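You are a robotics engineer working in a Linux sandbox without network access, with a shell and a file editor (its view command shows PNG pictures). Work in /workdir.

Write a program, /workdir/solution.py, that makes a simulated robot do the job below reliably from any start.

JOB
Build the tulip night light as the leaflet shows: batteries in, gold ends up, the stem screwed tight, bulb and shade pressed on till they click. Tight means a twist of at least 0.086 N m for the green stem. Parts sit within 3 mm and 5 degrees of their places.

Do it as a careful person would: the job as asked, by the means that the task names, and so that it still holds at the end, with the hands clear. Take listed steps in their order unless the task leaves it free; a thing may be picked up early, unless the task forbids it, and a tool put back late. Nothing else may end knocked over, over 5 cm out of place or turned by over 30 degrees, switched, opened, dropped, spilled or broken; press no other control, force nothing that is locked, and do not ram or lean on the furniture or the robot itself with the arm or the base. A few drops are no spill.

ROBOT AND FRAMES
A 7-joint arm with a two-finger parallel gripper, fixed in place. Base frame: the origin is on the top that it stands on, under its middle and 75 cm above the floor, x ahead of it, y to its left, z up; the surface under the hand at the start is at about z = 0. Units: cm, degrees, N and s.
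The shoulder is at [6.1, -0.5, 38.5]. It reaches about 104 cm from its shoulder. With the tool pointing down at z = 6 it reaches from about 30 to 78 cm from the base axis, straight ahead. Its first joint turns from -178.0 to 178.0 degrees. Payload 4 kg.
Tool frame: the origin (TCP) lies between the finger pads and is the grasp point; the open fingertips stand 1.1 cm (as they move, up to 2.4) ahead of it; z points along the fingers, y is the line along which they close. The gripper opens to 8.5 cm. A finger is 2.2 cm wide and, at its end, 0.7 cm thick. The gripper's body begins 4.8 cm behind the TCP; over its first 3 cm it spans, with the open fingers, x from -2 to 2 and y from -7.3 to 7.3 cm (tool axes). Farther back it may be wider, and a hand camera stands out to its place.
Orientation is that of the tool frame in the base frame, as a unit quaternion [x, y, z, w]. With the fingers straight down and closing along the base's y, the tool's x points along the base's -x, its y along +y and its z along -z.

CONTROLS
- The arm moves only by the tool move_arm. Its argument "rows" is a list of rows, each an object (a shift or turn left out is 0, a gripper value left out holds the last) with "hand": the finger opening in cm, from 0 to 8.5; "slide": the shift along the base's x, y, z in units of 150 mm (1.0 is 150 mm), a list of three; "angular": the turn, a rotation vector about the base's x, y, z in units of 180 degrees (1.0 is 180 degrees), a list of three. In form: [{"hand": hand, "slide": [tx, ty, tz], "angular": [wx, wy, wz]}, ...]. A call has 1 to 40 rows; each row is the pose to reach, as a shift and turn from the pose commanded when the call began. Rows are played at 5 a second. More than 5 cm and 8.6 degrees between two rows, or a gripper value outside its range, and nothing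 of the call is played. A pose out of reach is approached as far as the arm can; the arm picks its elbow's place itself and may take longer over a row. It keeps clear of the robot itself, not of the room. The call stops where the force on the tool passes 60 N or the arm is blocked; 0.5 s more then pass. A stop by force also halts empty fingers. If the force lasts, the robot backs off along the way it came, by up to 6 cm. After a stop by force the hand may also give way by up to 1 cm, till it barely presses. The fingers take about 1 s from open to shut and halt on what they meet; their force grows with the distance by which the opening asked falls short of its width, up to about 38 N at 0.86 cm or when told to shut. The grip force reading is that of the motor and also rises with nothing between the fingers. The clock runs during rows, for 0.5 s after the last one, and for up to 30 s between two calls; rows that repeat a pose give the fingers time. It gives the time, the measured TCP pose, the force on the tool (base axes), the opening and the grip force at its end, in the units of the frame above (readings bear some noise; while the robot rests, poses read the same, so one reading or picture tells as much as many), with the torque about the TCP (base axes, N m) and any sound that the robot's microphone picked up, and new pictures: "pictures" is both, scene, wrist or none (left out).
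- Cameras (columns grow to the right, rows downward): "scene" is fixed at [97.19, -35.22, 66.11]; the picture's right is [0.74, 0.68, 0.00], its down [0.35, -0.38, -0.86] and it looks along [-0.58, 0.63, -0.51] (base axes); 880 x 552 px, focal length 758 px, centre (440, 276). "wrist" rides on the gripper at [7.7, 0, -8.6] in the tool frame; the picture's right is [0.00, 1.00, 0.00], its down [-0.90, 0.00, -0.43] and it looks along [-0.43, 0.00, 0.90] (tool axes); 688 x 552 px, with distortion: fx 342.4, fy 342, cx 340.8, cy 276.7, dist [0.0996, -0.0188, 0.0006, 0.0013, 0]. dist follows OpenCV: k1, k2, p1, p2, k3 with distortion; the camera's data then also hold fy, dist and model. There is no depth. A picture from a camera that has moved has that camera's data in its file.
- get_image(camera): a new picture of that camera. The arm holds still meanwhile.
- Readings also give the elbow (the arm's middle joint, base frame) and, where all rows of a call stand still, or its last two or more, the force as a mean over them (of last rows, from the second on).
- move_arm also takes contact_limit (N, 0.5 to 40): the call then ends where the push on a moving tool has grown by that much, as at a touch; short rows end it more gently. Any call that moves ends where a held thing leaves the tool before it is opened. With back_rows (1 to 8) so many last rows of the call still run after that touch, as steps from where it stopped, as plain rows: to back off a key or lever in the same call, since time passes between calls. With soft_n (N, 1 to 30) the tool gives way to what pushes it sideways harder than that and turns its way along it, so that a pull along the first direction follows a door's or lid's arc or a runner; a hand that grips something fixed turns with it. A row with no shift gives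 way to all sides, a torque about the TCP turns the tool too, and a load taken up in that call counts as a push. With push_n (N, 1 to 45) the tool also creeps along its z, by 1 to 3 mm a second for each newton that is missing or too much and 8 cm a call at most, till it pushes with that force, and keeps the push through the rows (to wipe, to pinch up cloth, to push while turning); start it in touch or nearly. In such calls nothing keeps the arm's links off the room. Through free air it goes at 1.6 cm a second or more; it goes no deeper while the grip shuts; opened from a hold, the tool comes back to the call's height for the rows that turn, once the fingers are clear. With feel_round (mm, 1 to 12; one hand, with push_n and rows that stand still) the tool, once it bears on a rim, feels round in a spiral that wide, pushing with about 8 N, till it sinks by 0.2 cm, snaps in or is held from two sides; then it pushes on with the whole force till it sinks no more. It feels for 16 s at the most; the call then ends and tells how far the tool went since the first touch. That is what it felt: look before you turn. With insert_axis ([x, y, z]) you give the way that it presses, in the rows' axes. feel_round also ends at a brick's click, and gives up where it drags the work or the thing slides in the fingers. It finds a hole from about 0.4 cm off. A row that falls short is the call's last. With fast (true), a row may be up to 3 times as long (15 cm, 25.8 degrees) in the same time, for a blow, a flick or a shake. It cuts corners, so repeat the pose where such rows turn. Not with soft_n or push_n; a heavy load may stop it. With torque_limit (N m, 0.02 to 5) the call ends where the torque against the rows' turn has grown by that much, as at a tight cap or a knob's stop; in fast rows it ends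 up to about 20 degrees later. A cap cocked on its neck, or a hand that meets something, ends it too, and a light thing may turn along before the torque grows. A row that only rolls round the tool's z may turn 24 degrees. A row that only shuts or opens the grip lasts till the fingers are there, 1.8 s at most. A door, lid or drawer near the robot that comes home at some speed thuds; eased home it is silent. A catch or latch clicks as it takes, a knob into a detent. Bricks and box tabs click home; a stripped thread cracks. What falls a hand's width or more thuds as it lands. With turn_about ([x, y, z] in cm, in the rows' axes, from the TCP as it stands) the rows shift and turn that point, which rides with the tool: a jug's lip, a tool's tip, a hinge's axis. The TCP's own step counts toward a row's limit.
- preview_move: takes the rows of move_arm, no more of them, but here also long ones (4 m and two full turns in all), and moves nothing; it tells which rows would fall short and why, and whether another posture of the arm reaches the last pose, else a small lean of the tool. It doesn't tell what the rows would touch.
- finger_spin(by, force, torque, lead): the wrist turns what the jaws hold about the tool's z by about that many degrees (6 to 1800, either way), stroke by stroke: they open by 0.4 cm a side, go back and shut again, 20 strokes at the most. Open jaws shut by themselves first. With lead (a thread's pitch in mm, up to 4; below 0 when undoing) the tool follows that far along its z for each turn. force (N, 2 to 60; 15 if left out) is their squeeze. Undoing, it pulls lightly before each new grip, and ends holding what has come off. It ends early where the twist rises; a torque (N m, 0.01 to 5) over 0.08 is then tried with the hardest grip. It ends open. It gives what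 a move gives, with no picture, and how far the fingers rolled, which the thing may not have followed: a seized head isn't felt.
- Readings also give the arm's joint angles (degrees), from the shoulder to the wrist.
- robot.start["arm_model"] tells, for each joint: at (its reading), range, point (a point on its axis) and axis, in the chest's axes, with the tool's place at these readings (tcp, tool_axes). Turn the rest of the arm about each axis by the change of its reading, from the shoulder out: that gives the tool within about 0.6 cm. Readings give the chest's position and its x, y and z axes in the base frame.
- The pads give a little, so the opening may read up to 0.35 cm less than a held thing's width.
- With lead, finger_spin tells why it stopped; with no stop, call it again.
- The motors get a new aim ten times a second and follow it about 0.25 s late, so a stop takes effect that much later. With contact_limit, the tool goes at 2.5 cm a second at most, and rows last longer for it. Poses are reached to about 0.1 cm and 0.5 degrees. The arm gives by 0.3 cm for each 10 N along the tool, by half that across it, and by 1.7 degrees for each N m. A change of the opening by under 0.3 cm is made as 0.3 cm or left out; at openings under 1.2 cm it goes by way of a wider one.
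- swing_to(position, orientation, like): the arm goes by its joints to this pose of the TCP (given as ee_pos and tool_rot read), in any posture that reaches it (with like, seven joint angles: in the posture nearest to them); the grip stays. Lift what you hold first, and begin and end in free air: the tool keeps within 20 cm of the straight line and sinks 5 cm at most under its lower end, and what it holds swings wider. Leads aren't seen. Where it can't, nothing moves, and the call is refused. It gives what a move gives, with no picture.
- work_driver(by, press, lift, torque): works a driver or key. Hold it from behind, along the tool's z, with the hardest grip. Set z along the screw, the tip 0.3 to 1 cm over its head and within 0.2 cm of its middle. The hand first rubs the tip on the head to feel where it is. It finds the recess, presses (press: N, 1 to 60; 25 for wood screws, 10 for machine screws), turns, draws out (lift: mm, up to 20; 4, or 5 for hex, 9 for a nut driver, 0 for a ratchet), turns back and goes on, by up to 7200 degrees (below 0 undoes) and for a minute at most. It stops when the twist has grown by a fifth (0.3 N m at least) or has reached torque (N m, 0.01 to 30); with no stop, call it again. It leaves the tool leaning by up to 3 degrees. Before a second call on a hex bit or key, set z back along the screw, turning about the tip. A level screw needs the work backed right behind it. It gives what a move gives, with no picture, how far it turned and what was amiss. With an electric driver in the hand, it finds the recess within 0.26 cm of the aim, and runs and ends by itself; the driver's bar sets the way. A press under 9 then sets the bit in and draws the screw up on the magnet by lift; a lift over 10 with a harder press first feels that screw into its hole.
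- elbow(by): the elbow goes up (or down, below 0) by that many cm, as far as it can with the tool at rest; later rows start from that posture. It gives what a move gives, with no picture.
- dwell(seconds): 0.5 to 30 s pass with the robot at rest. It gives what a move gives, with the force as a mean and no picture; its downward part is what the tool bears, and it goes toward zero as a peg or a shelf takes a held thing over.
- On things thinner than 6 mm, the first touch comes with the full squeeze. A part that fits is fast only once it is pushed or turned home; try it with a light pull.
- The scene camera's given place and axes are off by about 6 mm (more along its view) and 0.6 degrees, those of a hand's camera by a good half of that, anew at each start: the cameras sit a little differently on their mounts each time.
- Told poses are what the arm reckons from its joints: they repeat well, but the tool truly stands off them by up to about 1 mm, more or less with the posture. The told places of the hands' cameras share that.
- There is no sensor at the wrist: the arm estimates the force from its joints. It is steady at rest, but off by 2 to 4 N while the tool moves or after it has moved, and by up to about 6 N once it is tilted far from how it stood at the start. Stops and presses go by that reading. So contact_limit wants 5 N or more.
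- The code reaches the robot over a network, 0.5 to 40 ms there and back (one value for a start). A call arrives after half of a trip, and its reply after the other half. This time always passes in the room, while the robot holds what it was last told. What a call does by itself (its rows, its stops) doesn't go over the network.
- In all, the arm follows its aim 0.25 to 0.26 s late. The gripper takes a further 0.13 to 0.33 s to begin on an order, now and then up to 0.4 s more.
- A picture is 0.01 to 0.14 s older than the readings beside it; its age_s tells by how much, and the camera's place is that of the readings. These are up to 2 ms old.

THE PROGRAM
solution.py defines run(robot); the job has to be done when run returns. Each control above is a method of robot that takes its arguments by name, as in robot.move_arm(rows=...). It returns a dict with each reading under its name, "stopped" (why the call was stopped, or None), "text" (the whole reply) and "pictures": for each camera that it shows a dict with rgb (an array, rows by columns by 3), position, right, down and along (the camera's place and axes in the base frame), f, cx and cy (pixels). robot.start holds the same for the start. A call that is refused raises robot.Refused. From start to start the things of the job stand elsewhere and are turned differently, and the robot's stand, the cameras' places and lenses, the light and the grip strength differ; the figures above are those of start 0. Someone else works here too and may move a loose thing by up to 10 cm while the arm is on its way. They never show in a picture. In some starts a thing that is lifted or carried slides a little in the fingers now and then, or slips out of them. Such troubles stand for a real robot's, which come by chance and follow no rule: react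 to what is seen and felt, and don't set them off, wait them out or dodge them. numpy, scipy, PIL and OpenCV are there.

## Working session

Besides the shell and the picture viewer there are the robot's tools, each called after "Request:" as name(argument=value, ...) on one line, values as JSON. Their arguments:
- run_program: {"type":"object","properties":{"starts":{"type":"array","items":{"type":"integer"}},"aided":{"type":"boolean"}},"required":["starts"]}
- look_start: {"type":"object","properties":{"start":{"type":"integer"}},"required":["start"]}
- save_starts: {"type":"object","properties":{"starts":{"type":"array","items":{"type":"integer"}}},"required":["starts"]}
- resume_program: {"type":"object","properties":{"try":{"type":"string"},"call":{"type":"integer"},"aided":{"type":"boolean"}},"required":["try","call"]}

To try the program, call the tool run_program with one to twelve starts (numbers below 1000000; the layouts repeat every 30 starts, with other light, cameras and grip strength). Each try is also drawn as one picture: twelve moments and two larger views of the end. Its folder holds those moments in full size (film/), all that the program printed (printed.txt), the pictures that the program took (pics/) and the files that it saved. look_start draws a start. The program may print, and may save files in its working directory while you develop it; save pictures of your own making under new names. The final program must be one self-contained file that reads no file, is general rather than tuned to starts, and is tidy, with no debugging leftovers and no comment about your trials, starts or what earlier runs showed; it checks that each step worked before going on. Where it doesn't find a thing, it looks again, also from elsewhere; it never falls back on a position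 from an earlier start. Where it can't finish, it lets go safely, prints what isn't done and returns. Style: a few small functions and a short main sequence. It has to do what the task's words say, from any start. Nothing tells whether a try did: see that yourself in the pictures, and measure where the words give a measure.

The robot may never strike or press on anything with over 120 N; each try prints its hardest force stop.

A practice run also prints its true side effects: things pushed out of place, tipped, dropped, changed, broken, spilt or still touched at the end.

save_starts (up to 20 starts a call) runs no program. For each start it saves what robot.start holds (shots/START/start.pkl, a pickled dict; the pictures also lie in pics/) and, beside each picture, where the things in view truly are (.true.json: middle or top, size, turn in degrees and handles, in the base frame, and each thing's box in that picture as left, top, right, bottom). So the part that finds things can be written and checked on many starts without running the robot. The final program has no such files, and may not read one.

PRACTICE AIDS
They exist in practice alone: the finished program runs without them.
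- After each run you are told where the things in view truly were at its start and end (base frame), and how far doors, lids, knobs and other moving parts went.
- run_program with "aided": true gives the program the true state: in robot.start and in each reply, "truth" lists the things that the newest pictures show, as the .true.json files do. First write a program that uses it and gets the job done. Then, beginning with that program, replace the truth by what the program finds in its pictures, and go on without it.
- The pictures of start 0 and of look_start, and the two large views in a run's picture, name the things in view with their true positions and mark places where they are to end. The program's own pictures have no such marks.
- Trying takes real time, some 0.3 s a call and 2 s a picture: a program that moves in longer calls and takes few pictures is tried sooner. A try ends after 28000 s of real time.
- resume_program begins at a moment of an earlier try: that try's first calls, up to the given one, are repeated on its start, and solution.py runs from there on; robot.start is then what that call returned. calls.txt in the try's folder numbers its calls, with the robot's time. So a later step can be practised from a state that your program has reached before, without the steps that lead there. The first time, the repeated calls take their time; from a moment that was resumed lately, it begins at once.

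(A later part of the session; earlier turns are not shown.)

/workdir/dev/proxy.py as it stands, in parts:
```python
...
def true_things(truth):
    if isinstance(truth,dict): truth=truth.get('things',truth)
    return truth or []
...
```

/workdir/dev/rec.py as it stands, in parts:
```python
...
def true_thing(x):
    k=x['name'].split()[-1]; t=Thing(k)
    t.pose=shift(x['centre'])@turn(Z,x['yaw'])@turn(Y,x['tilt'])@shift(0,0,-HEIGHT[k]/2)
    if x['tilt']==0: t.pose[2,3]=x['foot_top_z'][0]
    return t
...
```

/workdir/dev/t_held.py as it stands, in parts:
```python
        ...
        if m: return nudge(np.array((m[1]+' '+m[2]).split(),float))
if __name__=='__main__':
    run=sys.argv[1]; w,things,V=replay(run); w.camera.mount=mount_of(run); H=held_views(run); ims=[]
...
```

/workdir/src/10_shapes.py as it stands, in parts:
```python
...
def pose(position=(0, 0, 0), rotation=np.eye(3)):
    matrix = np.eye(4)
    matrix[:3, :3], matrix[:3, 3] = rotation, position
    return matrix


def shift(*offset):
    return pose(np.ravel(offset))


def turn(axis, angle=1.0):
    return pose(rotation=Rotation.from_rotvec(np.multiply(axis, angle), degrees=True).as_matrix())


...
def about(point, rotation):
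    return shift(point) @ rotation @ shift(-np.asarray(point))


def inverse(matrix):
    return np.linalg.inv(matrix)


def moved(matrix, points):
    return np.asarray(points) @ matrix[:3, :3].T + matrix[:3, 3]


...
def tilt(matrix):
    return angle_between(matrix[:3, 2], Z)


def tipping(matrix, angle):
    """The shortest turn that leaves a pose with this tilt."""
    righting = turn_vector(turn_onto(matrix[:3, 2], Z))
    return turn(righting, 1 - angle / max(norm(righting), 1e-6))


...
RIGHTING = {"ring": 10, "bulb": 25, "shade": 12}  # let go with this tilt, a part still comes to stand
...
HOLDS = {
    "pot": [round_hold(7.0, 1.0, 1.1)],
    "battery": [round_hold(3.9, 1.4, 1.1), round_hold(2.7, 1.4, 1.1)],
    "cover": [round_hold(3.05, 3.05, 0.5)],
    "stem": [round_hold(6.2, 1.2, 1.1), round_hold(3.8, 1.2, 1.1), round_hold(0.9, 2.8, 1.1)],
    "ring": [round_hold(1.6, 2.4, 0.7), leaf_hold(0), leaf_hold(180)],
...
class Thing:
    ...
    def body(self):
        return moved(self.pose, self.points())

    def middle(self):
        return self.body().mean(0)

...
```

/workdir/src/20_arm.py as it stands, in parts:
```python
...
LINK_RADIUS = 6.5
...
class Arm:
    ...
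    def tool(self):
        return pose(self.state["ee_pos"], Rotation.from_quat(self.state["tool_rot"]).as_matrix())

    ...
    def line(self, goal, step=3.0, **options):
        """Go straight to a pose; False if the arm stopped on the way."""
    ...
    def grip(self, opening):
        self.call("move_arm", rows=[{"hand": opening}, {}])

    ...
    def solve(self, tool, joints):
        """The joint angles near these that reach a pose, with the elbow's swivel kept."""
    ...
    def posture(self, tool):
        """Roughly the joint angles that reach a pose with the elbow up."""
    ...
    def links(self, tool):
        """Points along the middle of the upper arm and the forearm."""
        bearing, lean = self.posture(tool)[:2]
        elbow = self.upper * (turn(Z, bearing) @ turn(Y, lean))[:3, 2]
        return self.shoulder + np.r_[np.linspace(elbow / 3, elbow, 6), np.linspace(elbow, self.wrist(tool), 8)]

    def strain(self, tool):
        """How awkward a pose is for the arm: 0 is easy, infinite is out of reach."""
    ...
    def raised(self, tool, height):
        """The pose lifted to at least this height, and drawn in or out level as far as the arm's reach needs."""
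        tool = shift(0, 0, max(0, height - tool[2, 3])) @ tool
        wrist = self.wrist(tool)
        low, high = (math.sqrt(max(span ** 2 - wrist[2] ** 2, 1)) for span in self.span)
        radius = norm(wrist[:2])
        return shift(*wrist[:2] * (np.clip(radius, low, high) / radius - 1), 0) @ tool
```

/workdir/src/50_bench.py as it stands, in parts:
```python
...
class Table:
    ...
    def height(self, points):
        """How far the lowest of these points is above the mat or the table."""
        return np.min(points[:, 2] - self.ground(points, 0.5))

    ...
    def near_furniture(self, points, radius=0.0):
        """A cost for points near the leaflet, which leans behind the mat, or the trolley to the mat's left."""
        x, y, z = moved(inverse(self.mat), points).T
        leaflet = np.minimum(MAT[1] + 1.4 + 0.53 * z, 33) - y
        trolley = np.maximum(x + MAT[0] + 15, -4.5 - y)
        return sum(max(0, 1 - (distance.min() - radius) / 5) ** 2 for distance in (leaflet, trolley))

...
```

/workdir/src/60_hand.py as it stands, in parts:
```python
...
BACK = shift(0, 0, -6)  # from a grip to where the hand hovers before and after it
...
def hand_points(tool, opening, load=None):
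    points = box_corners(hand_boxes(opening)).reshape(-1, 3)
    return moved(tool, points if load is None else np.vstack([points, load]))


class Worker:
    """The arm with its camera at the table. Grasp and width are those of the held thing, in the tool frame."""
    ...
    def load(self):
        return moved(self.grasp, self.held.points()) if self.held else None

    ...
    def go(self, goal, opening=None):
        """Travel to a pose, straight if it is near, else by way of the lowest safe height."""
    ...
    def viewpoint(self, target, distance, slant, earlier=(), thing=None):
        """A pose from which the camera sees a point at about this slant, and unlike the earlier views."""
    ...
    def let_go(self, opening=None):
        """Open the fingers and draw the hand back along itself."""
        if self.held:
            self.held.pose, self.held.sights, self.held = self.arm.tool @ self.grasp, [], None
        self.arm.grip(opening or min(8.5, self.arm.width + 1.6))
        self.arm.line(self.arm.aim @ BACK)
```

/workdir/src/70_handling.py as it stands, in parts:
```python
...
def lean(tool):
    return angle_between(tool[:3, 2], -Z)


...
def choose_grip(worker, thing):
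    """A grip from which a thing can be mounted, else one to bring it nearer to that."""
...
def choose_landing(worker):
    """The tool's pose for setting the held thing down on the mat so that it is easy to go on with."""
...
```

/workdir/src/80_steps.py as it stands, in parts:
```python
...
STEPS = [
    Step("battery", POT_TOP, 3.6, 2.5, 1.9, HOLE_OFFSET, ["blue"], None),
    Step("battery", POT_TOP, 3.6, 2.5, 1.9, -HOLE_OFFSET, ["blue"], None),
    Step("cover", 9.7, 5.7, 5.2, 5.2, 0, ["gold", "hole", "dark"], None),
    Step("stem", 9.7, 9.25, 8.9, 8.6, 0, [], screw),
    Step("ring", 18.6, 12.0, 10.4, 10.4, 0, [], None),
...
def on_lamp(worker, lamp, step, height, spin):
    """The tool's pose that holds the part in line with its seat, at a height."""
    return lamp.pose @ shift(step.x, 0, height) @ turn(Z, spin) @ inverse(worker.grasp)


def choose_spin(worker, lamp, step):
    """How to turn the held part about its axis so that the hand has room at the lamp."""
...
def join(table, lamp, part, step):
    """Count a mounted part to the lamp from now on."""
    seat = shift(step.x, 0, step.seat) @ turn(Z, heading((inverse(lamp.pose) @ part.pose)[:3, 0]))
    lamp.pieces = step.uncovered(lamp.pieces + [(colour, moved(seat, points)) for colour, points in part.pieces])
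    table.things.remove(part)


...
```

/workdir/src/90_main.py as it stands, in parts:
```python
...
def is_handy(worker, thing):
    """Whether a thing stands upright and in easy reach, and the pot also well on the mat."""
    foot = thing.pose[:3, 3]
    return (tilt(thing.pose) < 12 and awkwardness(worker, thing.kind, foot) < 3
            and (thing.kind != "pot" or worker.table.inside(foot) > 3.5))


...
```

```bash
cd /workdir; cat src/70_handling.py src/80_steps.py src/90_main.py
```

```text
# ---------------------------------------------------------------- taking things and setting them down

LEAN = 66  # the most that the fingers lean from straight down near the table
Grip = namedtuple("Grip", "tool site width opening mounts")


def lean(tool):
    return angle_between(tool[:3, 2], -Z)


def effort(arm, tool):
    return arm.strain(tool) + arm.strain(tool @ BACK)


def landings(thing, tool, width):
    """The attitudes in which a thing held like this can be set down; the nearer to standing, the cheaper."""
    now = tilt(thing.pose)
    goals = [0, min(now, RIGHTING.get(thing.kind, 0))] + [norm(rest) for rest in RESTS.get(thing.kind, [])]
    changes = [np.eye(4)]
    if now > 160:
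        changes += [turn(tool[:3, 1], way * (now - goal)) for goal in goals for way in (-1, 1)]
    elif now < 12 or abs(tool[:3, 1] @ thing.pose[:3, 2]) < 0.2:
        changes += [tipping(thing.pose, goal) for goal in goals[:None if thing.is_round() else 2] if goal < now]
    for change in changes:
        rest = pose(rotation=(change @ thing.pose)[:3, :3])
        rest[2, 3] = -moved(rest, thing.points())[:, 2].min()
        hand = rest @ inverse(thing.pose) @ tool
        fall, stands = max(0, 0.15 - hand_points(hand, width)[:, 2].min()), tilt(rest) < goals[1] + 1
        if lean(hand) < LEAN and fall < (0.1 if stands and thing.kind not in RIGHTING else 0.8):
            cost = tilt(rest) / 9 if stands else 10 + tilt(rest) / 30
            yield cost + 3 * fall + (lean(hand) / 45) ** 2, shift(0, 0, fall) @ rest


def grips(table, thing, skew=0):
    """The grips in which the pads get enough of a thing and the hand clears it and its support, each with a cost."""
    body = thing.body()
    floor = 0.15 + ramp(table.height(body), 1, 1.5) * table.height(body)
    for rank, hold in enumerate(HOLDS[thing.kind]):
        site = thing.pose @ hold.site
        for spin, pitch, spare in itertools.product(range(0, 360, hold.step), range(-170, 181, 10), (0, 0.4)):
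            square = site @ turn(Z, spin) @ turn(Y, pitch) @ shift(0, 0, hold.depth - finger_tip(hold.width))
            if lean(square) > LEAN or abs(square[2, 1]) > 0.6:
                continue
            tool = about(site[:3, 3], turn(Z, skew)) @ square
            rise = shift(0, 0, spare + max(0, floor - table.height(hand_points(tool, hold.width))))
            tool, (across, _, along) = rise @ tool, moved(inverse(rise @ tool), site[:3, 3])
            bite = min(finger_tip(hold.width) - along, 1.1 - abs(across))
            if bite < 0.2 or clearance(rise @ square, hold.width + 0.4, body) < 0.05:
                continue
            mounts = rank == pitch == spare == skew == 0 and tilt(thing.pose) < 12
            cost = rank + (lean(tool) / 45) ** 2 + (tool[2, 1] / 0.3) ** 2 + 3 * ramp(bite, 1, 0) + abs(skew) / 10
            if not mounts:
                cost += 8 + min([cost for cost, _ in landings(thing, tool, hold.width)], default=math.inf)
            for play, extra in ((2.4 + abs(skew) / 12, 0), (1.2, 1.5)):
                yield cost + extra, Grip(tool, site, hold.width, min(8.5, hold.width + play), mounts)


def choose_grip(worker, thing):
    """A grip from which a thing can be mounted, else one to bring it nearer to that."""
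    arm, body, obstacles = worker.arm, thing.body(), worker.table.obstacles(thing)

    def surcharge(grip):
        way = [grip.tool, *straight(grip.tool, grip.tool @ BACK, 1.5)]
        if min(clearance(tool, grip.opening, body) for tool in way) < 0.2:
            return math.inf
        return worker.crowding(way, grip.opening, obstacles)

    for skews in ([0], [-20, 20, -40, 40], [-60, 60, 90]):
        options = [(cost + effort(arm, grip.tool) + rows_between(arm.aim, grip.tool, 4) / 20, grip)
                   for skew in skews for cost, grip in grips(worker.table, thing, skew)]
        grip = cheapest(options, surcharge)[1]
        if grip:
            return grip
    raise Trouble(f"the {thing.kind} can't be gripped where it is")


def grab(worker, thing):
    """Shut the fingers on a thing; gives whether it can be mounted from this grip."""
    arm = worker.arm
    for _ in range(4):
        worker.inspect(thing)
        grip, seen = choose_grip(worker, thing), thing.pose
        worker.go(grip.tool @ BACK, grip.opening)
        if worker.check(thing):
            break
    else:
        raise Trouble(f"the {thing.kind} doesn't stay where it is")
    goal = thing.pose @ inverse(seen) @ grip.tool
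    worker.must(arm.line(goal, 1.5, contact_limit=8) or norm((arm.tool - goal)[:3, 3]) < 0.4)
    arm.grip(0)
    if not -0.7 < arm.width - grip.width < (0.5 if grip.mounts else 1.3):
        worker.let_go(grip.opening)
        raise Trouble(f"the fingers missed the {thing.kind}")
    grasp = inverse(arm.tool) @ thing.pose
    site = grasp @ inverse(seen) @ grip.site
    worker.held, worker.grasp, worker.width = thing, shift(0, -site[1, 3], 0) @ grasp, arm.width
    return grip.mounts


def lift(worker):
    """Lift the held thing till it is clear of the others, and look how it sits in the fingers."""
    others = cKDTree(worker.table.obstacles(worker.held))
    tools = [shift(0, 0, height) @ worker.arm.aim for height in range(4, 13)]
    clear = next((tool for tool in tools if others.query(moved(tool, worker.load()))[0].min() > 1.2), tools[-1])
    worker.must(worker.arm.line(clear, 1.5))
    worker.check_grasp(worker.look())


def awkwardness(worker, kind, foot):
    """How awkward it is for the arm to work from straight above on a thing that stands here."""
    radial = shift(*foot[:2], 0) @ turn(Z, heading(foot - worker.arm.shoulder))
    places = ((-3, 6), (3, 16), (0, 32)) if kind == "pot" else ((0, 4), (0, 11))
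    return max(worker.arm.strain(radial @ shift(out, 0, height) @ DOWN) for out, height in places)


def spots(worker, thing):
    """Places on the mat with room round them and in easy reach, each with a cost."""
    table, radius, options, chosen = worker.table, norm(thing.points()[:, :2]).max(), [], []
    others = cKDTree(table.obstacles(thing)[:, :2])
    for x, y in itertools.product(np.arange(-24, 24.1, 1.5), np.arange(-15, 12.1, 1.5)):
        spot = moved(table.mat, [x, y, MAT[2]])
        reach, way = norm((spot - worker.arm.shoulder)[:2]), norm((spot - thing.middle())[:2])
        if table.inside(spot) > max(radius + 1, 4) and awkwardness(worker, thing.kind, spot) < 1.5:
            options.append((((reach - 48) / 14) ** 2 + 12 * ramp(others.query(spot[:2])[0] - radius, 8, 0) ** 2
                            + way / (2 if thing.kind == "pot" else 30), spot))
    for cost, spot in sorted(options, key=lambda pair: pair[0]):
        if all(norm(spot - other) > 2.5 for _, other in chosen):
            chosen.append((cost, spot))
    return chosen[:16]


def choose_landing(worker):
    """The tool's pose for setting the held thing down on the mat so that it is easy to go on with."""
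    arm, table, thing = worker.arm, worker.table, worker.held
    obstacles, opening, places = table.obstacles(thing), min(8.5, worker.width + 1.6), spots(worker, thing)
    middle = shift(moved(table.mat, MAT[2] * Z))

    def surcharge(motion):
        tool = motion @ landed @ inverse(worker.grasp)
        onward = [(cost + effort(arm, motion @ grip.tool), (motion @ grip.tool, grip.opening)) for cost, grip in later]
        return (worker.crowding([tool, tool @ BACK, shift(0, 0, 3) @ tool], opening, obstacles, worker.load())
                + cheapest(onward, lambda grip: worker.crowding([grip[0], grip[0] @ BACK], grip[1], obstacles))[0])

    for _, rest in sorted(landings(thing, thing.pose @ inverse(worker.grasp), worker.width), key=lambda pair: pair[0]):
        landed = middle @ shift(*-moved(rest, thing.points()).mean(0)[:2], 0) @ rest
        resting = landed if tilt(rest) > 30 else middle @ tipping(rest, 0) @ pose(rotation=rest[:3, :3])
        later = sorted(grips(table, Thing(thing.kind).at(resting)), key=lambda pair: pair[0])
        later = [(cost - later[0][0], grip) for cost, grip in later[:30] if cost < later[0][0] + 4]
        options = []
        for (cost, spot), yaw in itertools.product(places, range(-180, 180, 20)):
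            motion = shift(spot) @ turn(Z, yaw) @ inverse(middle)
            cost += effort(arm, motion @ landed @ inverse(worker.grasp)) + abs(yaw) / (4 if thing.kind == "pot" else 200)
            options.append((cost, motion))
        motion = cheapest(options, surcharge)[1]
        if motion is not None:
            return motion @ landed @ inverse(worker.grasp)
    raise Trouble(f"there is no room to set the {thing.kind} down")


def lower(worker):
    """Lower the held thing till it rests, and let it go."""
    arm = worker.arm
    low = worker.table.height(hand_points(arm.aim, worker.width, worker.load()))
    if arm.line(shift(0, 0, 0.6 - low) @ arm.aim, 1, contact_limit=8):
        arm.line(shift(0, 0, -0.6) @ arm.aim, 0.15, contact_limit=6)
    worker.let_go()


def set_down(worker):
    worker.go(shift(0, 0, 3) @ choose_landing(worker))
    worker.check_grasp(worker.look())
    lower(worker)


# ---------------------------------------------------------------- the steps of the leaflet

def screw(worker, lamp):
    """Turn the stem down its thread, each turn from right over the post, till a second try finds it tight as well."""
    arm, tight = worker.arm, False
    above = shift(*lamp.pose[:2, 3], arm.tool[2, 3]) @ turn(Z, heading(arm.tool[:3, 0])) @ DOWN
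    arm.grip(worker.width + 1)
    for _ in range(10):
        arm.aim = arm.tool
        worker.must(arm.line(above))
        was_tight, tight = tight, not arm.call("finger_spin", by=360, force=15, torque=0.12, lead=4)
        if tight and "twist" not in arm.state["stopped"]:
            raise Trouble(f"screwing stopped: {arm.state['stopped']}")
        if tight and was_tight and abs(arm.state["fingers rolled"]) < 20:
            return
    raise Trouble("the stem doesn't get tight")


def press(worker, _):
    """Push harder step by step till the part clicks home, then ease off."""
    arm = worker.arm
    for force in (12, 17, 21, 24, 27, 30, 30):
        if "snap" not in arm.heard:
            arm.call("move_arm", rows=[{}] * 8, push_n=force)
    arm.call("move_arm", rows=[{}] * 6, push_n=2)
    if "snap" not in arm.heard:
        raise Trouble("no click was heard")


# Heights of the part's foot above the pot's: where it meets the lamp, from where it is in, how far it is lowered
# and where it ends. Then its place across the pot, the colours that it covers, and how it is made fast.
class Step(namedtuple("Step", "kind entry inside lowered seat x covers fasten")):
    def uncovered(self, pieces):
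        return [piece for piece in pieces if piece[0] not in self.covers]


STEPS = [
    Step("battery", POT_TOP, 3.6, 2.5, 1.9, HOLE_OFFSET, ["blue"], None),
    Step("battery", POT_TOP, 3.6, 2.5, 1.9, -HOLE_OFFSET, ["blue"], None),
    Step("cover", 9.7, 5.7, 5.2, 5.2, 0, ["gold", "hole", "dark"], None),
    Step("stem", 9.7, 9.25, 8.9, 8.6, 0, [], screw),
    Step("ring", 18.6, 12.0, 10.4, 10.4, 0, [], None),
    Step("bulb", 18.6, 18.0, 17.6, 17.6, 0, ["gold"], press),
    Step("shade", 20.6, 18.6, 18.1, 18.1, 0, ["yellow", "dark"], press),
]


def on_lamp(worker, lamp, step, height, spin):
    """The tool's pose that holds the part in line with its seat, at a height."""
    return lamp.pose @ shift(step.x, 0, height) @ turn(Z, spin) @ inverse(worker.grasp)


def choose_spin(worker, lamp, step):
    """How to turn the held part about its axis so that the hand has room at the lamp."""
    arm, body, others, options = worker.arm, lamp.body(), worker.table.obstacles(worker.held, lamp), []
    for spin in range(0, 360, 15):
        low, high = (on_lamp(worker, lamp, step, height, spin) for height in (step.inside - 0.4, step.entry + 5))
        cost = arm.strain(low) + arm.strain(high) + 20 * ramp(clearance(low, worker.width, body), 0.6, 0)
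        cost += abs(arm.posture(low)[6] + 80) / 10 if step.fasten is screw else 0
        cost += 5 if spin % 180 and not worker.held.is_round() else 0
        options.append((cost, (spin, low)))
    best = cheapest(options, lambda option: worker.crowding([option[1]], worker.width + 1.6, others))[1]
    if best is None:
        raise Trouble(f"the {step.kind} can't be brought to the lamp")
    return best[0]


def line_up(worker, lamp, step):
    """Bring the held part just over its seat, looking from aside and then in line; gives its spin."""
    for _ in range(4):
        spin = choose_spin(worker, lamp, step)
        aside = on_lamp(worker, lamp, step, step.entry + 5.5, spin) @ shift(-4, 0, 0)
        worker.go(worker.arm.raised(aside, 0))
        if worker.check(lamp):
            worker.go(on_lamp(worker, lamp, step, step.entry + 1.5, spin))
            if worker.check(lamp):
                return spin
        worker.inspect(lamp)
    raise Trouble("the lamp doesn't stay where it is")


def insert(worker, lamp, step):
    """Lower the held part onto its seat; where it bears on a rim, feel for the way in, else line it up anew."""
    arm = worker.arm

    def height():
        return (inverse(lamp.pose) @ arm.tool @ worker.grasp)[2, 3]

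    for _ in range(2):
        spin = line_up(worker, lamp, step)
        axis = worker.grasp[:3, 2]
        if step.fasten and (angle_between(axis, -Z) > 5 or norm(np.cross(worker.grasp[:3, 3], axis)) > 0.35):
            raise Trouble(f"the {step.kind} sits askew in the fingers")
        depth = next((height for height in np.arange(step.lowered, step.inside, 0.1)
                      if clearance(on_lamp(worker, lamp, step, height, spin), worker.width, lamp.body()) > 0.2),
                     step.inside - 0.1)
        worker.must(arm.line(on_lamp(worker, lamp, step, step.entry + 0.8, spin), 0.5))
        arm.aim = arm.tool
        for goal in (step.entry + 0.3, depth):
            arm.line(on_lamp(worker, lamp, step, goal, spin), 0.25, contact_limit=6)
        if height() > step.inside:
            arm.call("move_arm", rows=[{}] * 4, push_n=9, feel_round=4)
        if arm.width < worker.width - 0.8:
            worker.check_grasp(worker.look())
        if height() < step.inside:
            return
        arm.line(shift(0, 0, step.entry + 1.5 - height()) @ arm.aim, 1)
    raise Trouble(f"the {step.kind} doesn't go in")


def may_be_on(worker, lamp, part):
    """Whether a part was let go or lost above the lamp."""
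    if worker.held or part.pose is not None and worker.table.height(part.body()) < 1:
        return False
    place = part.lost if part.pose is None else part.middle()
    return place is not None and norm((place - lamp.pose[:3, 3])[:2]) < 8


def seat_gap(worker, lamp, part, step):
    """Look how far a part is off its seat; infinite if it leans or isn't there."""
    table, views, before = worker.table, [], (lamp.pieces, part.pieces)
    seat, gap = shift(step.x, 0, step.seat), math.inf
    lamp.pieces, part.pieces = map(step.uncovered, before)
    try:
        while len(views) < 3 and gap > 0.3:
            views.append(worker.look_at(part.at(lamp.pose @ seat).middle(), 28, 35, views, lamp))
            lamp.sights, part.sights = ([table.sight(view, thing) for view in views] for thing in (lamp, part))
            table.refine(lamp)
            guesses = [lamp.pose @ seat @ attitude for attitude in part.attitudes()[0]]
            part.pose = max(guesses, key=lambda guess: overlap(part.at(guess), part.sights))
            fit(part, part.sights, (0.12, 0.12, 0.6, 2, 2, 6))
            seen, off = overlap(part, part.sights) > SEEN, inverse(lamp.pose @ seat) @ part.pose
            gap = norm(off[:3, 3]) if seen and tilt(off) < 5 else math.inf
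    finally:
        lamp.pieces, part.pieces = before
    if not seen:
        part.pose, part.lost = None, part.middle()
    return gap


def join(table, lamp, part, step):
    """Count a mounted part to the lamp from now on."""
    seat = shift(step.x, 0, step.seat) @ turn(Z, heading((inverse(lamp.pose) @ part.pose)[:3, 0]))
    lamp.pieces = step.uncovered(lamp.pieces + [(colour, moved(seat, points)) for colour, points in part.pieces])
    table.things.remove(part)


def recover(worker):
    """Lift the hand clear and set down what it still holds."""
    try:
        worker.arm.line(shift(0, 0, 3) @ worker.arm.aim)
        if worker.held:
            worker.check_grasp(worker.look())
            set_down(worker)
    except Trouble as trouble:
        print(trouble)


def put_on(worker, lamp, part, step, placed):
    """Bring a part to its seat, unless it is placed there, or else to a better place; gives whether it was made fast."""
    ready = not worker.held and grab(worker, part)
    worker.arm.heard = ""
    if not (ready and placed and step.fasten):
        lift(worker)
        if not ready:
            set_down(worker)
            return False
        insert(worker, lamp, step)
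    try:
        if step.fasten:
            step.fasten(worker, lamp)
    finally:
        worker.let_go()
    return bool(step.fasten)


def mount(worker, lamp, step):
    """Do one step, trying anew till the part is seen in its place."""
    part, fast = next(thing for thing in worker.table.things if thing.kind == step.kind), False
    for _ in range(10):
        try:
            if lamp.pose is None:
                worker.inspect(lamp)
            gap = seat_gap(worker, lamp, part, step) if fast or may_be_on(worker, lamp, part) else math.inf
            if gap < 0.3 and (fast or not step.fasten):
                return join(worker.table, lamp, part, step)
            if fast:
                worker.inspect(lamp)
            else:
                fast = put_on(worker, lamp, part, step, gap < 0.7)
        except Trouble as trouble:
            print(trouble)
            recover(worker)
    raise Trouble(f"the {step.kind} could not be mounted")


# ---------------------------------------------------------------- the job

MOUNT = (0.3, 0.3, 0.3, 0.4, 0.4, 0.4)  # slack of the hand's camera on its mount


def survey(worker, pot):
    """Find the mat and the things on the table, and learn from the pot how the hand's camera sits."""
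    arm, table = worker.arm, worker.table
    places = [moved(table.mat, [x, 0, 0]) for x in (-12, 12)]
    clear = arm.raised(pose(moved(table.mat, [0, -10, arm.aim[2, 3]]), arm.aim[:3, :3]), 33)
    worker.must(arm.line(clear, 4) and arm.swing(worker.viewpoint(places[0], 50, 15)))
    views = [worker.look(), worker.look_at(places[1], 50, 15)]
    table.mat = find_mat(views, arm.shoulder)[0]
    for thing in table.things:
        table.search(thing, views)
    for _ in range(3):
        worker.inspect(pot)
        close = [pot.sights[-1].view]
        for distance, slant in ((24, 20), (30, 35), (24, 25)):
            close.append(worker.look_at(pot.middle(), distance, slant, close, pot))
        sights = [table.sight(view, pot) for view in close]
        if all(overlap(pot, [sight]) > SEEN for sight in sights):
            break
    else:
        raise Trouble("the pot can't be seen clearly")
    pot.sights = sights[-3:]
    sights += [sight for sight in (table.sight(view, pot) for view in views) if overlap(pot, [sight]) > SEEN + 0.2]
    fit(pot, sights, LOOSE + MOUNT)
    table.refine(pot)
    if tilt(pot.pose) < 1:
        fit(pot, sights, FLAT + MOUNT, reaches=(4, 3, 2))
    table.review(close[-1], pot)


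def is_handy(worker, thing):
    """Whether a thing stands upright and in easy reach, and the pot also well on the mat."""
    foot = thing.pose[:3, 3]
    return (tilt(thing.pose) < 12 and awkwardness(worker, thing.kind, foot) < 3
            and (thing.kind != "pot" or worker.table.inside(foot) > 3.5))


def lay_out(worker, thing):
    """Stand a thing up, fetch it nearer or move it onto the mat, as far as that is needed."""
    for _ in range(6):
        try:
            if thing.pose is None or not is_handy(worker, thing):
                worker.inspect(thing)
            if is_handy(worker, thing):
                return
            if not worker.held:
                grab(worker, thing)
                lift(worker)
            set_down(worker)
            worker.inspect(thing)
        except Trouble as trouble:
            print(trouble)
            recover(worker)


def run(robot):
    lamp, parts, left = Thing("pot"), [Thing(step.kind) for step in STEPS], list(STEPS)
    worker = Worker(robot, [lamp, Thing("stand"), *parts])
    try:
        survey(worker, lamp)
        for thing in (lamp, *parts):
            lay_out(worker, thing)
        while left:
            mount(worker, lamp, left[0])
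            left.pop(0)
        print("The night light is built.")
    except Trouble as trouble:
        recover(worker)
        print(f"Stopped because {trouble}. Not mounted: {', '.join(step.kind for step in left)}.")
```

```bash
cd /workdir; ls dev; cat dev/build.sh dev/rec.py dev/proxy.py dev/m2.py dev/lg.sh dev/t_lay.py; nproc; ls; ls tries 2>/dev/null | tail -20
```

```text
build.sh
bundle.py
col.py
e1.py
e2.py
e3.py
e4.py
e5.py
lg.sh
lib0.py
m1.py
m2.py
m3.py
prof.json
proxy.py
rec.py
rect.py
stat.py
t_arm.py
t_col.py
t_geo.py
t_grasp.py
t_held.py
t_ik.py
t_lay.py
t_leaf.py
t_mat.py
t_pot.py
t_search.py
vw.py
#!/bin/bash
# build.sh [dev main file]: concatenates the parts into solution.py
cd /workdir
if [ -n "$1" ]; then cat src/*.py dev/proxy.py "$@" > solution.py; else cat src/*.py > solution.py; fi
python3 -m py_compile solution.py && wc -l solution.py
import pickle,glob,sys,os,json,time
SRC=''.join(open(f).read() for f in sorted(glob.glob('/workdir/src/*.py')))+open('/workdir/dev/proxy.py').read()
exec(SRC)
def records(run):
    out=[]
    with open(f'/workdir/runs/{run}/rec.pkl','rb') as f:
        while True:
            try: out.append(pickle.load(f))
            except EOFError: return out
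def pic(d,cam='wrist'):
    p=dict(d['pictures'][cam]); p['rgb']=cv2.imdecode(p['png'],1); return p
def tool_of(d): return pose(d['ee_pos'],Rotation.from_quat(d['tool_rot']).as_matrix())
def grid(ims,n,path='/tmp/a.png'):
    h=max(i.shape[0] for i in ims); w=max(i.shape[1] for i in ims)
    m=-(-len(ims)//n); W=np.zeros((h*m,w*n,3),np.uint8)
    for k,i in enumerate(ims): W[(k//n)*h:(k//n)*h+i.shape[0],(k%n)*w:(k%n)*w+i.shape[1]]=i
    cv2.imwrite(path,W[:,:,::-1])
def show(view): return (255*np.clip(view.rgb*0.75,0,1)**0.65).astype(np.uint8)
class Fake:
    def __init__(s,start): s.start=dict(start); s.start['pictures']={c:pic(start,c) for c in start['pictures']}
def replay(run,kinds=('pot','stand','cover','shade','stem','ring','battery','battery','bulb')):
    R=records(run); things=[Thing(k) for k in kinds]; w=Worker(Fake(R[0][3]),things); views=[]
    for n,name,k,d in R[1:]:
        if name=='get_image' and 'wrist' in d['pictures']:
            p=pic(d); tool=told_pose(p)@inverse(w.eye)
            v=View(p,w.camera,moved(tool,box_corners(hand_boxes(d['state']['gripper_width'])[:4]))); v.n=n; v.truth=d.get('truth'); v.tool=tool; views.append(v)
    return w,things,views
def overlay(view,things,table=None,scale=1,edge=False):
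    im=cv2.resize(show(view),None,fx=scale,fy=scale,interpolation=cv2.INTER_CUBIC)
    for t in things:
        if t.pose is None: continue
        s=table.sight(view,t) if table else Sight(view,np.ones(view.size[::-1],bool))
        for c,sp,m,nn in outline(t,s):
            for p in m: cv2.circle(im,tuple(np.round((p+.5)*scale-.5).astype(int)),0 if scale<3 else 1,(255,0,0),-1)
        if edge:
            for r in edges(t,s,2):
                if r[7]>.05: cv2.circle(im,tuple(np.round((r[5:7]+.5)*scale-.5).astype(int)),0 if scale<3 else 1,(0,255,255),-1)
    return im
def crop(im,view,point,half,scale=1):
    c=((view.project(np.array(point,float))+.5)*scale).astype(int); h=half*scale
    im=cv2.copyMakeBorder(im,h,h,h,h,cv2.BORDER_CONSTANT); c=np.clip(c,0,np.array(im.shape[1::-1])-2*h)
    return im[c[1]:c[1]+2*h,c[0]:c[0]+2*h]
def true_thing(x):
    k=x['name'].split()[-1]; t=Thing(k)
    t.pose=shift(x['centre'])@turn(Z,x['yaw'])@turn(Y,x['tilt'])@shift(0,0,-HEIGHT[k]/2)
    if x['tilt']==0: t.pose[2,3]=x['foot_top_z'][0]
    return t
def truths(views):
    out={}
    for v in views:
        for x in true_things(v.truth):
            k=x['name'].split()[-1]
            if k in HOLDS or x['name']=='battery stand': out[(k,round(x['centre'][0]/3),round(x['centre'][1]/3))]=x
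    return [true_thing(x) for x in out.values()]


# ---- development only
import pickle, time, traceback
np.set_printoptions(precision=2, suppress=True, linewidth=200)
def LOG(*a):
    with open('log.txt','a') as f: print(*a,file=f)
class Proxy:
    def __init__(s,robot):
        s._r=robot; s.start=robot.start; s.Refused=robot.Refused; s.n=0; s.rec=[]; s.truth=robot.start.get('truth'); s.last=robot.start
        s._keep('start',{},robot.start)
    def _keep(s,name,k,r):
        d={a:b for a,b in r.items() if a!='pictures'}; d['pictures']={}
        for c,p in (r.get('pictures') or {}).items():
            q=dict(p); q['png']=cv2.imencode('.png',q.pop('rgb'))[1]; d['pictures'][c]=q
        d['state']={a:s.last[a] for a in ('ee_pos','tool_rot','gripper_width','time')}
        with open('rec.pkl','ab') as f: pickle.dump((s.n,name,k,d),f)
    def __getattr__(s,name):
        def f(**k):
            try: r=getattr(s._r,name)(**k)
            except s.Refused as e:
                LOG(s.n,name,'REFUSED',e); raise
            s.n+=1
            if r.get('truth'): s.truth=r['truth']
            if 'ee_pos' in r: s.last=r
            s._keep(name,k,r)
            if name=='preview_move':
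                if 'would fall short' in r['text']: LOG(s.n,'preview',r['text'][:300].replace('\n',' '))
            elif name=='get_image': LOG(s.n,'picture')
            else:
                extra=[l for l in r['text'].split('\n') if not l.startswith(('time','ee_pos','tool_rot','contact_force:','moment:','gripper_','joint','elbow','chest','pictures'))]
                LOG(s.n,name,{a:(b if a!='rows' else len(b)) for a,b in k.items() if a not in('position','orientation','like')},'t%.0f'%r['time'],np.array(r['ee_pos']),'F',r['contact_force'],'w%.2f'%r['gripper_width'],'q',[round(q) for q in r['joint angles']],' | '.join(extra)[:260])
            return r
        return f
def true_things(truth):
    if isinstance(truth,dict): truth=truth.get('things',truth)
    return truth or []
HEIGHT=dict(pot=9.7,battery=5.0,cover=3.4,stem=10.0,ring=6.4,bulb=3.0,shade=5.3,stand=1.8)
def true_error(truth,thing):
    c=[x for x in true_things(truth) if x['name'].endswith(thing.kind) and (thing.kind!='stand' or 'battery' in x['name'])]
    if thing.pose is None: return '%s NONE %s'%(thing.kind,[x['centre'] for x in c])
    m=moved(thing.pose,[0,0,HEIGHT[thing.kind]/2])
    s='%s %s tilt %.1f'%(thing.kind,m,tilt(thing.pose))
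    if not c: return s
    x=min(c,key=lambda x:norm(m-x['centre']))
    return s+' ERR %s true tilt %.0f'%(m-x['centre'],x['tilt'])+(' dyaw %.0f'%((heading(thing.pose[:,0])-x['yaw']+90)%180-90) if thing.kind in('pot','ring') else '')
_run=run
def fresh(R):
    if R.truth is None: return []
    return true_things(R._r.preview_move(rows=[dict(slide=[0,0,0])]).get('truth'))
def wrap(owner,name,after):
    f=getattr(owner,name) if owner else globals()[name]
    def g(*a,**k):
        t0=time.process_time()
        try: r=f(*a,**k)
        except Trouble as e:
            LOG('  !!',name,'TROUBLE',e); raise
        try: LOG('  >>',name,after(r,*a,**k),'[%.1fs]'%(time.process_time()-t0))
        except Exception: LOG('  >> log failure',name,traceback.format_exc()[-300:])
        return r
    setattr(owner,name,g) if owner else globals().__setitem__(name,g)
def run(robot):
    R=Proxy(robot); TR=lambda: true_things(R.truth)
    def q(t,s): return 'ov %.2f'%overlap(t,s) if t.pose is not None else ''
    wrap(Table,'search',lambda r,T,t,v,aloft=False:(true_error(TR(),t),'lead %.2f'%r,q(t,t.sights),len(v),'ALOFT'*aloft))
    wrap(Table,'update',lambda r,T,t,v:(r,true_error(TR(),t),q(t,t.sights[-1:])))
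    wrap(Worker,'inspect',lambda r,w,t:(true_error(TR(),t),q(t,t.sights[-1:])))
    wrap(Worker,'check_grasp',lambda r,w,v:(true_error(TR(),w.held),q(w.held,[w.table.sight(v,w.held)]),'grasp %s axis %s'%(w.grasp[:3,3],w.grasp[:3,2])))
    wrap(None,'choose_grip',lambda g,w,t:(t.kind,'mounts' if g.mounts else 'RESTAGE','lean %.0f'%lean(g.tool),'w',g.width,g.opening,'%s'%g.tool[:3,3]))
    wrap(None,'survey',lambda r,w,p:(true_error(TR(),p),'mount %s %s'%(w.camera.mount[:3,3],turn_vector(w.camera.mount))))
    wrap(None,'seat_gap',lambda r,w,l,p,s:('%.2f'%r,true_error(TR(),p),true_error(TR(),l),q(p,p.sights),p.pose is not None and 'off %s tilt %.1f'%((inverse(l.pose@shift(s.x,0,s.seat))@p.pose)[:3,3],tilt(inverse(l.pose)@p.pose))))
    for n in ('set_down','insert','mount','lay_out','choose_landing','recover'): wrap(None,n,lambda r,*a:'')
    try: _run(R)
    except Exception:
        LOG(traceback.format_exc()); print(traceback.format_exc()[-900:])
    print('time',R.last['time'],'calls',R.n)
#!/bin/bash
# lg.sh run from to [width]: compact log between call numbers
awk -v a=$2 -v b=$3 '/^[0-9]+ /{n=$1} n>=a && n<=b' /workdir/runs/$1/log.txt | sed -e 's/mean force: \[[^]]*\]//; s/; the commanded pose.*//; s/  */ /g; s/'"'"'//g; s/move_arm/mv/; s/the force on the tool changed by as much as was asked/CONTACT/; s/contact_limit/cl/; s/\[[0-9.]*s\]//' | cut -c1-${4:-200}
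exec(open('/workdir/dev/rec.py').read())
for s in range(30):
    tr={}
    for c in ('scene','wrist'):
        for x in true_things(json.load(open(f'shots/{s}/pics/000_{c}.true.json'))): tr[(x['name'],round(x['centre'][0]))]=x
    m=[x for x in tr.values() if x['name'].endswith('mat')]
    if not m: print(s,'nomat'); continue
    m=m[0]; M=shift(*m['centre'][:2],0)@turn(Z,m['yaw'])
    if moved(inverse(M),[6,0,0])[1]>0: M=M@turn(Z,180)
    o=[]
    for x in tr.values():
        k=x['name'].split()[-1]
        if k in HOLDS or x['name']=='battery stand':
            p=moved(inverse(M),x['centre']); o.append('%s(%.0f,%.0f z%.1f r%.0f%s)'%(k[:3],p[0],p[1],x['foot_top_z'][0],norm(np.array(x['centre'][:2])),' T%.0f'%x['tilt'] if x['tilt'] else ''))
    print(s,' '.join(sorted(o)))
2
__pycache__
dev
pics
runs
shots
solution.py
src
start0
```

```bash
cd /workdir; cat dev/stat.py; cat dev/t_geo.py | head -60
```

```text
import re,sys,glob,numpy as np
pat=sys.argv[1]
num=r'(-?\d+\.?\d*)'
vec=r'\[ *%s +%s +%s *\]'%(num,num,num)
G={};S={};U={}
for f in sorted(glob.glob(f'/workdir/runs/{pat}/log.txt')):
    run=f.split('/')[-2]; mounts=True; last=None; n=0
    for l in open(f):
        m=re.match(r'(\d+) ',l)
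        if m: n=int(m.group(1))
        if 'choose_grip' in l: mounts='mounts' in l; last=None
        m=re.search(r"check_grasp \('(\w+) .*? tilt %s ERR %s true tilt %s.*ov %s.*grasp %s"%(num,vec,num,num,vec),l)
        if m and mounts:
            k=m.group(1); v=[float(x) for x in m.groups()[1:]]
            G.setdefault(k,[]).append(v[1:4]+[v[4],v[5]])
            if last is not None and abs(v[8]-last)>.2 or v[4]>2 or v[0]>2.5: print('slide/tilt',run,n,k,'dz %.2f'%(v[8]-(last or v[8])),'err',v[1:4],'tilt est/true',v[0],v[4])
            last=v[8]
        m=re.search(r"seat_gap \('(\S+)', '(\w+) ",l)
        if m: S.setdefault(m.group(2),[]).append(m.group(1))
        if 'feel_round' in l or 'left the tool' in l and l[0].isdigit() or 'leant' in l: print(run,re.sub(r'mean force: \[.*?\]|q \[.*?\]','',l.strip())[:230])
        if 'update (False' in l: print(run,n,l.strip()[:110])
for k,a in G.items():
    a=np.array(a); print(k,len(a),'rms',np.sqrt((a[:,:3]**2).mean(0)).round(2),'max',np.abs(a[:,:3]).max(0),'ov min/med',np.percentile(a[:,4],[0,50]))
for k,a in S.items(): print('gap',k,*a)
exec(open('/workdir/dev/rec.py').read())
T=Table(shift(50,0,0),[])
for kind in RESTS:
  for rest in RESTS[kind]:
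    t=Thing(kind); t.pose=turn(rest); t.pose=shift(50,0,0.6-t.body()[:,2].min())@t.pose; body=t.body(); out=[]
    for rank,hold in enumerate(HOLDS[kind]):
        site=t.pose@hold.site
        for spin,pitch in itertools.product(range(0,360,hold.step),range(-175,181,5)):
            sq=site@turn(Z,spin)@turn(Y,pitch)@shift(0,0,hold.depth-finger_tip(hold.width))
            if lean(sq)>75 or abs(sq[2,1])>.15: continue
            r=max(0,.15-T.height(hand_points(sq,hold.width))); tool=shift(0,0,r)@sq
            ac,_,al=moved(inverse(tool),site[:3,3]); bite=min(finger_tip(hold.width)-al,1.1-abs(ac))
            if bite<0.1: continue
            if clearance(tool,hold.width+.4,body)<.05: continue
            ch=turn_onto(t.pose[:3,2],Z); R=pose(rotation=(ch@t.pose)[:3,:3]); hand=R@inverse(t.pose)@tool
            low=hand_points(hand,hold.width)[:,2].min()
            if lean(hand)<80: out.append((rank,round(lean(tool)),'camUP' if tool[2,0]>0 else 'camDN',round(bite,2),round(lean(hand)),round(low,1)))
    print(kind,rest); print('   ',*[' '.join(map(str,o))+' |' for o in sorted(set(out)) if o[5]>-1.2][:40])
```

```bash
cd /workdir; cat > dev/t_plan.py <<'EOF'
exec(open('/workdir/dev/rec.py').read())
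def setup(s):
    st=pickle.load(open(f'/workdir/shots/{s}/start.pkl','rb'))
    class R: start=st
    tr={}
    for c in ('scene','wrist'):
        for x in true_things(json.load(open(f'/workdir/shots/{s}/pics/000_{c}.true.json'))): tr[(x['name'],round(x['centre'][0]),round(x['centre'][1]))]=x
    things=[true_thing(x) for x in tr.values() if x['name'].split()[-1] in HOLDS or x['name']=='battery stand']
    w=Worker(R,things)
    m=[x for x in tr.values() if x['name'].endswith('mat')]
    if m:
        m=m[0]; M=shift(*m['centre'][:2],0)@turn(Z,m['yaw'])
        if moved(inverse(M),[6,0,0])[1]>0: M=M@turn(Z,180)
        w.table.mat=M
    arm=w.arm; arm.state=dict(arm.state)
    def call(control,**k):
        arm.state['ee_pos']=arm.aim[:3,3]; arm.state['tool_rot']=Rotation.from_matrix(arm.aim[:3,:3]).as_quat()
        arm.state['joint angles']=arm.solve(arm.aim,arm.posture(arm.aim)); arm.state['stopped']=None
        for r in k.get('rows',[]):
            if 'hand' in r: arm.state['gripper_width']=r['hand']
        return True
    arm.call=call
    return w
def settle(w,t):
    if tilt(t.pose)<RIGHTING.get(t.kind,0)+2: t.pose=about(t.pose[:3,3],tipping(t.pose,0))@t.pose
    t.pose=shift(0,0,-w.table.height(t.body()))@t.pose
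def handle(w,t,out,force=False):
    for n in range(6):
        if is_handy(w,t) and not force: return True
        force=False
        t0=time.process_time()
        w.go(w.viewpoint(t.middle(),26,33,[],t),8.5)
        g=choose_grip(w,t); t1=time.process_time()
        w.go(g.tool@BACK,g.opening); w.arm.line(g.tool); w.arm.grip(g.width)
        w.held,w.grasp,w.width=t,inverse(g.tool)@t.pose,g.width
        w.arm.line(shift(0,0,4)@g.tool); t.pose=w.arm.aim@w.grasp
        t2=time.process_time(); l=choose_landing(w); t3=time.process_time()
        w.go(shift(0,0,3)@l); w.arm.line(l); fall=w.table.height(moved(l,w.load()))
        a=tilt(t.pose); w.let_go(); b=tilt(t.pose); settle(w,t)
        out.append('%s %.0f>%.0f w%.1f lean %.0f>%.0f fall %.1f [%.1f %.1f]'%(t.kind,a,b,g.width,lean(g.tool),lean(l),fall,t1-t0,t3-t2))
    return False
def build(w,out):
    lamp=[t for t in w.table.things if t.kind=='pot'][0]
    for step in STEPS:
        c=[t for t in w.table.things if t.kind==step.kind]
        if not c: out.append('no '+step.kind); continue
        t=c[0]
        for _ in range(3):
            g=choose_grip(w,t)
            if g.mounts: break
            out.append('NOT MOUNTABLE'); handle(w,t,out,True)
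        w.go(g.tool@BACK,g.opening); w.arm.line(g.tool); w.arm.grip(g.width)
        w.held,w.grasp,w.width=t,inverse(g.tool)@t.pose,g.width
        w.arm.line(shift(0,0,5)@g.tool)
        spin=choose_spin(w,lamp,step)
        w.go(w.arm.raised(on_lamp(w,lamp,step,step.entry+5.5,spin)@shift(-4,0,0),0)); w.go(on_lamp(w,lamp,step,step.entry+1.5,spin))
        low=on_lamp(w,lamp,step,step.seat,spin); w.arm.line(low)
        f=w.table.near_furniture(w.arm.links(low),LINK_RADIUS),w.table.near_furniture(hand_points(low,g.width))
        if max(f)>.2 or w.arm.strain(low)>2: out.append('%s furn %.1f %.1f strain %.1f'%(step.kind,*f,w.arm.strain(low)))
        w.let_go(); join(w.table,lamp,t,step)
if __name__=='__main__' and sys.argv[0].endswith('t_plan.py'):
  for s in map(int,sys.argv[1:]):
    w=setup(s); out=[]
    try:
        for t in sorted([t for t in w.table.things if t.kind!='stand'],key=lambda t:['pot','battery','cover','stem','ring','bulb','shade'].index(t.kind)):
            if not handle(w,t,out): out.append('FAILED')
        build(w,out)
    except Trouble as e: out.append('TROUBLE %s'%e)
    except IndexError: out.append('nopot')
    print(s,' | '.join(out),flush=True)
EOF
(timeout 570 python3 dev/t_plan.py $(seq 0 14) > /tmp/p1.txt 2>&1 &) ; timeout 570 python3 dev/t_plan.py $(seq 15 29) > /tmp/p2.txt 2>&1; sleep 5; cat /tmp/p1.txt /tmp/p2.txt
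```

```text
0 shade 0>0 w4.9 lean 30>30 fall -0.0 [1.1 1.0] | NOT MOUNTABLE | battery 0>0 w1.4 lean 30>30 fall -0.0 [2.9 1.7]
1 ring 0>0 w2.4 lean 10>10 fall -0.0 [0.6 0.8]
2 bulb 0>0 w1.8 lean 20>20 fall 0.0 [1.4 1.3]
3 shade 109>12 w4.9 lean 42>58 fall 0.0 [1.0 0.8] | battery furn 0.3 0.1 strain 0.0 | battery furn 0.2 0.0 strain 0.0 | stem furn 0.3 0.0 strain 0.2
4 stem 0>0 w1.2 lean 40>40 fall -0.0 [2.4 2.4] | shade 0>0 w4.9 lean 10>10 fall -0.0 [1.0 1.8]
5 battery furn 0.0 0.0 strain 2.0
6 shade 0>0 w4.9 lean 20>20 fall 0.0 [1.1 1.5]
7 shade 0>0 w4.9 lean 10>10 fall -0.0 [0.8 0.8] | battery furn 0.7 0.0 strain 0.0 | battery furn 0.8 0.0 strain 0.0 | cover furn 0.9 0.0 strain 0.0 | stem furn 1.0 0.0 strain 0.3 | ring furn 1.1 0.0 strain 0.1 | bulb furn 0.8 0.0 strain 0.1 | shade furn 0.8 0.0 strain 0.1
8 stem 0>0 w1.2 lean 10>10 fall 0.0 [2.3 2.2] | shade 109>12 w4.9 lean 51>48 fall 0.0 [0.7 1.7]
9 pot 0>0 w1.0 lean 20>20 fall -0.0 [1.1 1.2] | shade 0>0 w4.9 lean 10>10 fall 0.0 [1.0 0.8]
10 shade 0>0 w4.9 lean 20>20 fall -0.0 [1.2 1.9] | NOT MOUNTABLE | cover 0>0 w3.0 lean 30>30 fall -0.0 [1.4 9.5]
11 stem 0>0 w1.2 lean 30>30 fall 0.0 [2.3 2.0] | ring 0>0 w2.4 lean 10>10 fall -0.0 [0.6 0.9]
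12 
13 battery 90>0 w1.4 lean 30>60 fall -0.0 [0.7 2.0] | shade 0>0 w4.9 lean 20>20 fall -0.0 [1.0 0.9] | NOT MOUNTABLE | battery 0>0 w1.4 lean 20>20 fall -0.0 [1.8 1.4]
14 battery 0>0 w1.4 lean 20>20 fall -0.0 [1.9 1.6] | shade 90>90 w4.9 lean 42>42 fall -0.0 [2.0 1.0] | shade 90>0 w4.9 lean 30>60 fall -0.0 [0.8 1.1]
15 pot 0>0 w1.0 lean 0>0 fall -0.0 [1.3 1.2] | stem 0>0 w1.2 lean 20>20 fall 0.0 [2.3 2.3] | shade 0>0 w4.9 lean 10>10 fall 0.0 [1.1 4.7] | NOT MOUNTABLE | battery 0>0 w1.4 lean 30>30 fall -0.0 [5.4 10.0]
16 ring 0>0 w2.4 lean 30>30 fall -0.0 [2.1 0.8] | shade 90>0 w4.9 lean 30>60 fall -0.0 [0.6 1.0] | battery furn 0.6 0.0 strain 0.0 | NOT MOUNTABLE | battery 0>0 w1.4 lean 30>30 fall -0.0 [2.7 4.6] | battery furn 0.5 0.0 strain 0.0 | cover furn 0.8 0.0 strain 0.0 | stem furn 0.6 0.0 strain 0.2 | ring furn 0.8 0.0 strain 0.0 | bulb furn 0.7 0.0 strain 0.0 | shade furn 0.8 0.0 strain 0.0
17 bulb 0>0 w1.8 lean 10>10 fall 0.0 [1.5 7.4] | shade 180>109 w4.9 lean 20>51 fall 0.0 [2.0 4.0] | shade 109>12 w4.9 lean 39>58 fall -0.0 [1.0 2.8] | NOT MOUNTABLE | cover 0>0 w3.0 lean 30>30 fall -0.0 [1.4 2.7] | stem furn 0.2 0.0 strain 0.3 | ring furn 0.3 0.0 strain 0.0
18 pot 0>0 w1.0 lean 0>0 fall -0.0 [0.9 1.2] | ring 0>0 w2.4 lean 10>10 fall -0.0 [0.5 1.2] | bulb 0>0 w1.8 lean 20>20 fall 0.0 [1.4 3.7] | shade 0>0 w4.9 lean 10>10 fall -0.0 [0.9 2.3] | NOT MOUNTABLE | cover 0>0 w3.0 lean 30>30 fall -0.0 [1.4 6.1]
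19 pot 6>0 w1.0 lean 6>0 fall -0.0 [1.6 1.4]
20 
21 
22 
23 stem 0>0 w1.2 lean 10>10 fall 0.0 [2.5 2.3]
24 pot 7>0 w1.0 lean 7>0 fall -0.0 [2.2 1.0] | shade 0>0 w4.9 lean 30>30 fall -0.0 [0.8 0.9]
25 shade 109>12 w4.9 lean 42>58 fall 0.0 [0.6 1.1]
26 stem 86>86 w1.2 lean 56>56 fall -0.0 [4.9 2.7] | stem 86>0 w1.2 lean 36>50 fall -0.0 [1.7 2.2] | bulb 0>0 w1.8 lean 10>10 fall 0.0 [2.0 4.1] | shade 0>0 w4.9 lean 20>20 fall 0.0 [1.1 2.9] | NOT MOUNTABLE | cover 0>0 w3.0 lean 30>30 fall -0.0 [1.2 6.3] | ring furn 0.3 0.0 strain 0.1
27 pot 0>0 w1.0 lean 0>0 fall -0.0 [1.5 1.0]
28 ring 0>0 w2.4 lean 30>30 fall -0.0 [0.4 0.7]
29 battery 0>0 w1.4 lean 20>20 fall -0.0 [1.4 1.2] | stem 96>96 w1.2 lean 26>26 fall -0.0 [2.7 1.2] | stem 96>0 w1.2 lean 36>60 fall 0.0 [1.1 1.6] | NOT MOUNTABLE | cover 5>0 w3.0 lean 25>30 fall 0.0 [1.2 2.6]
```

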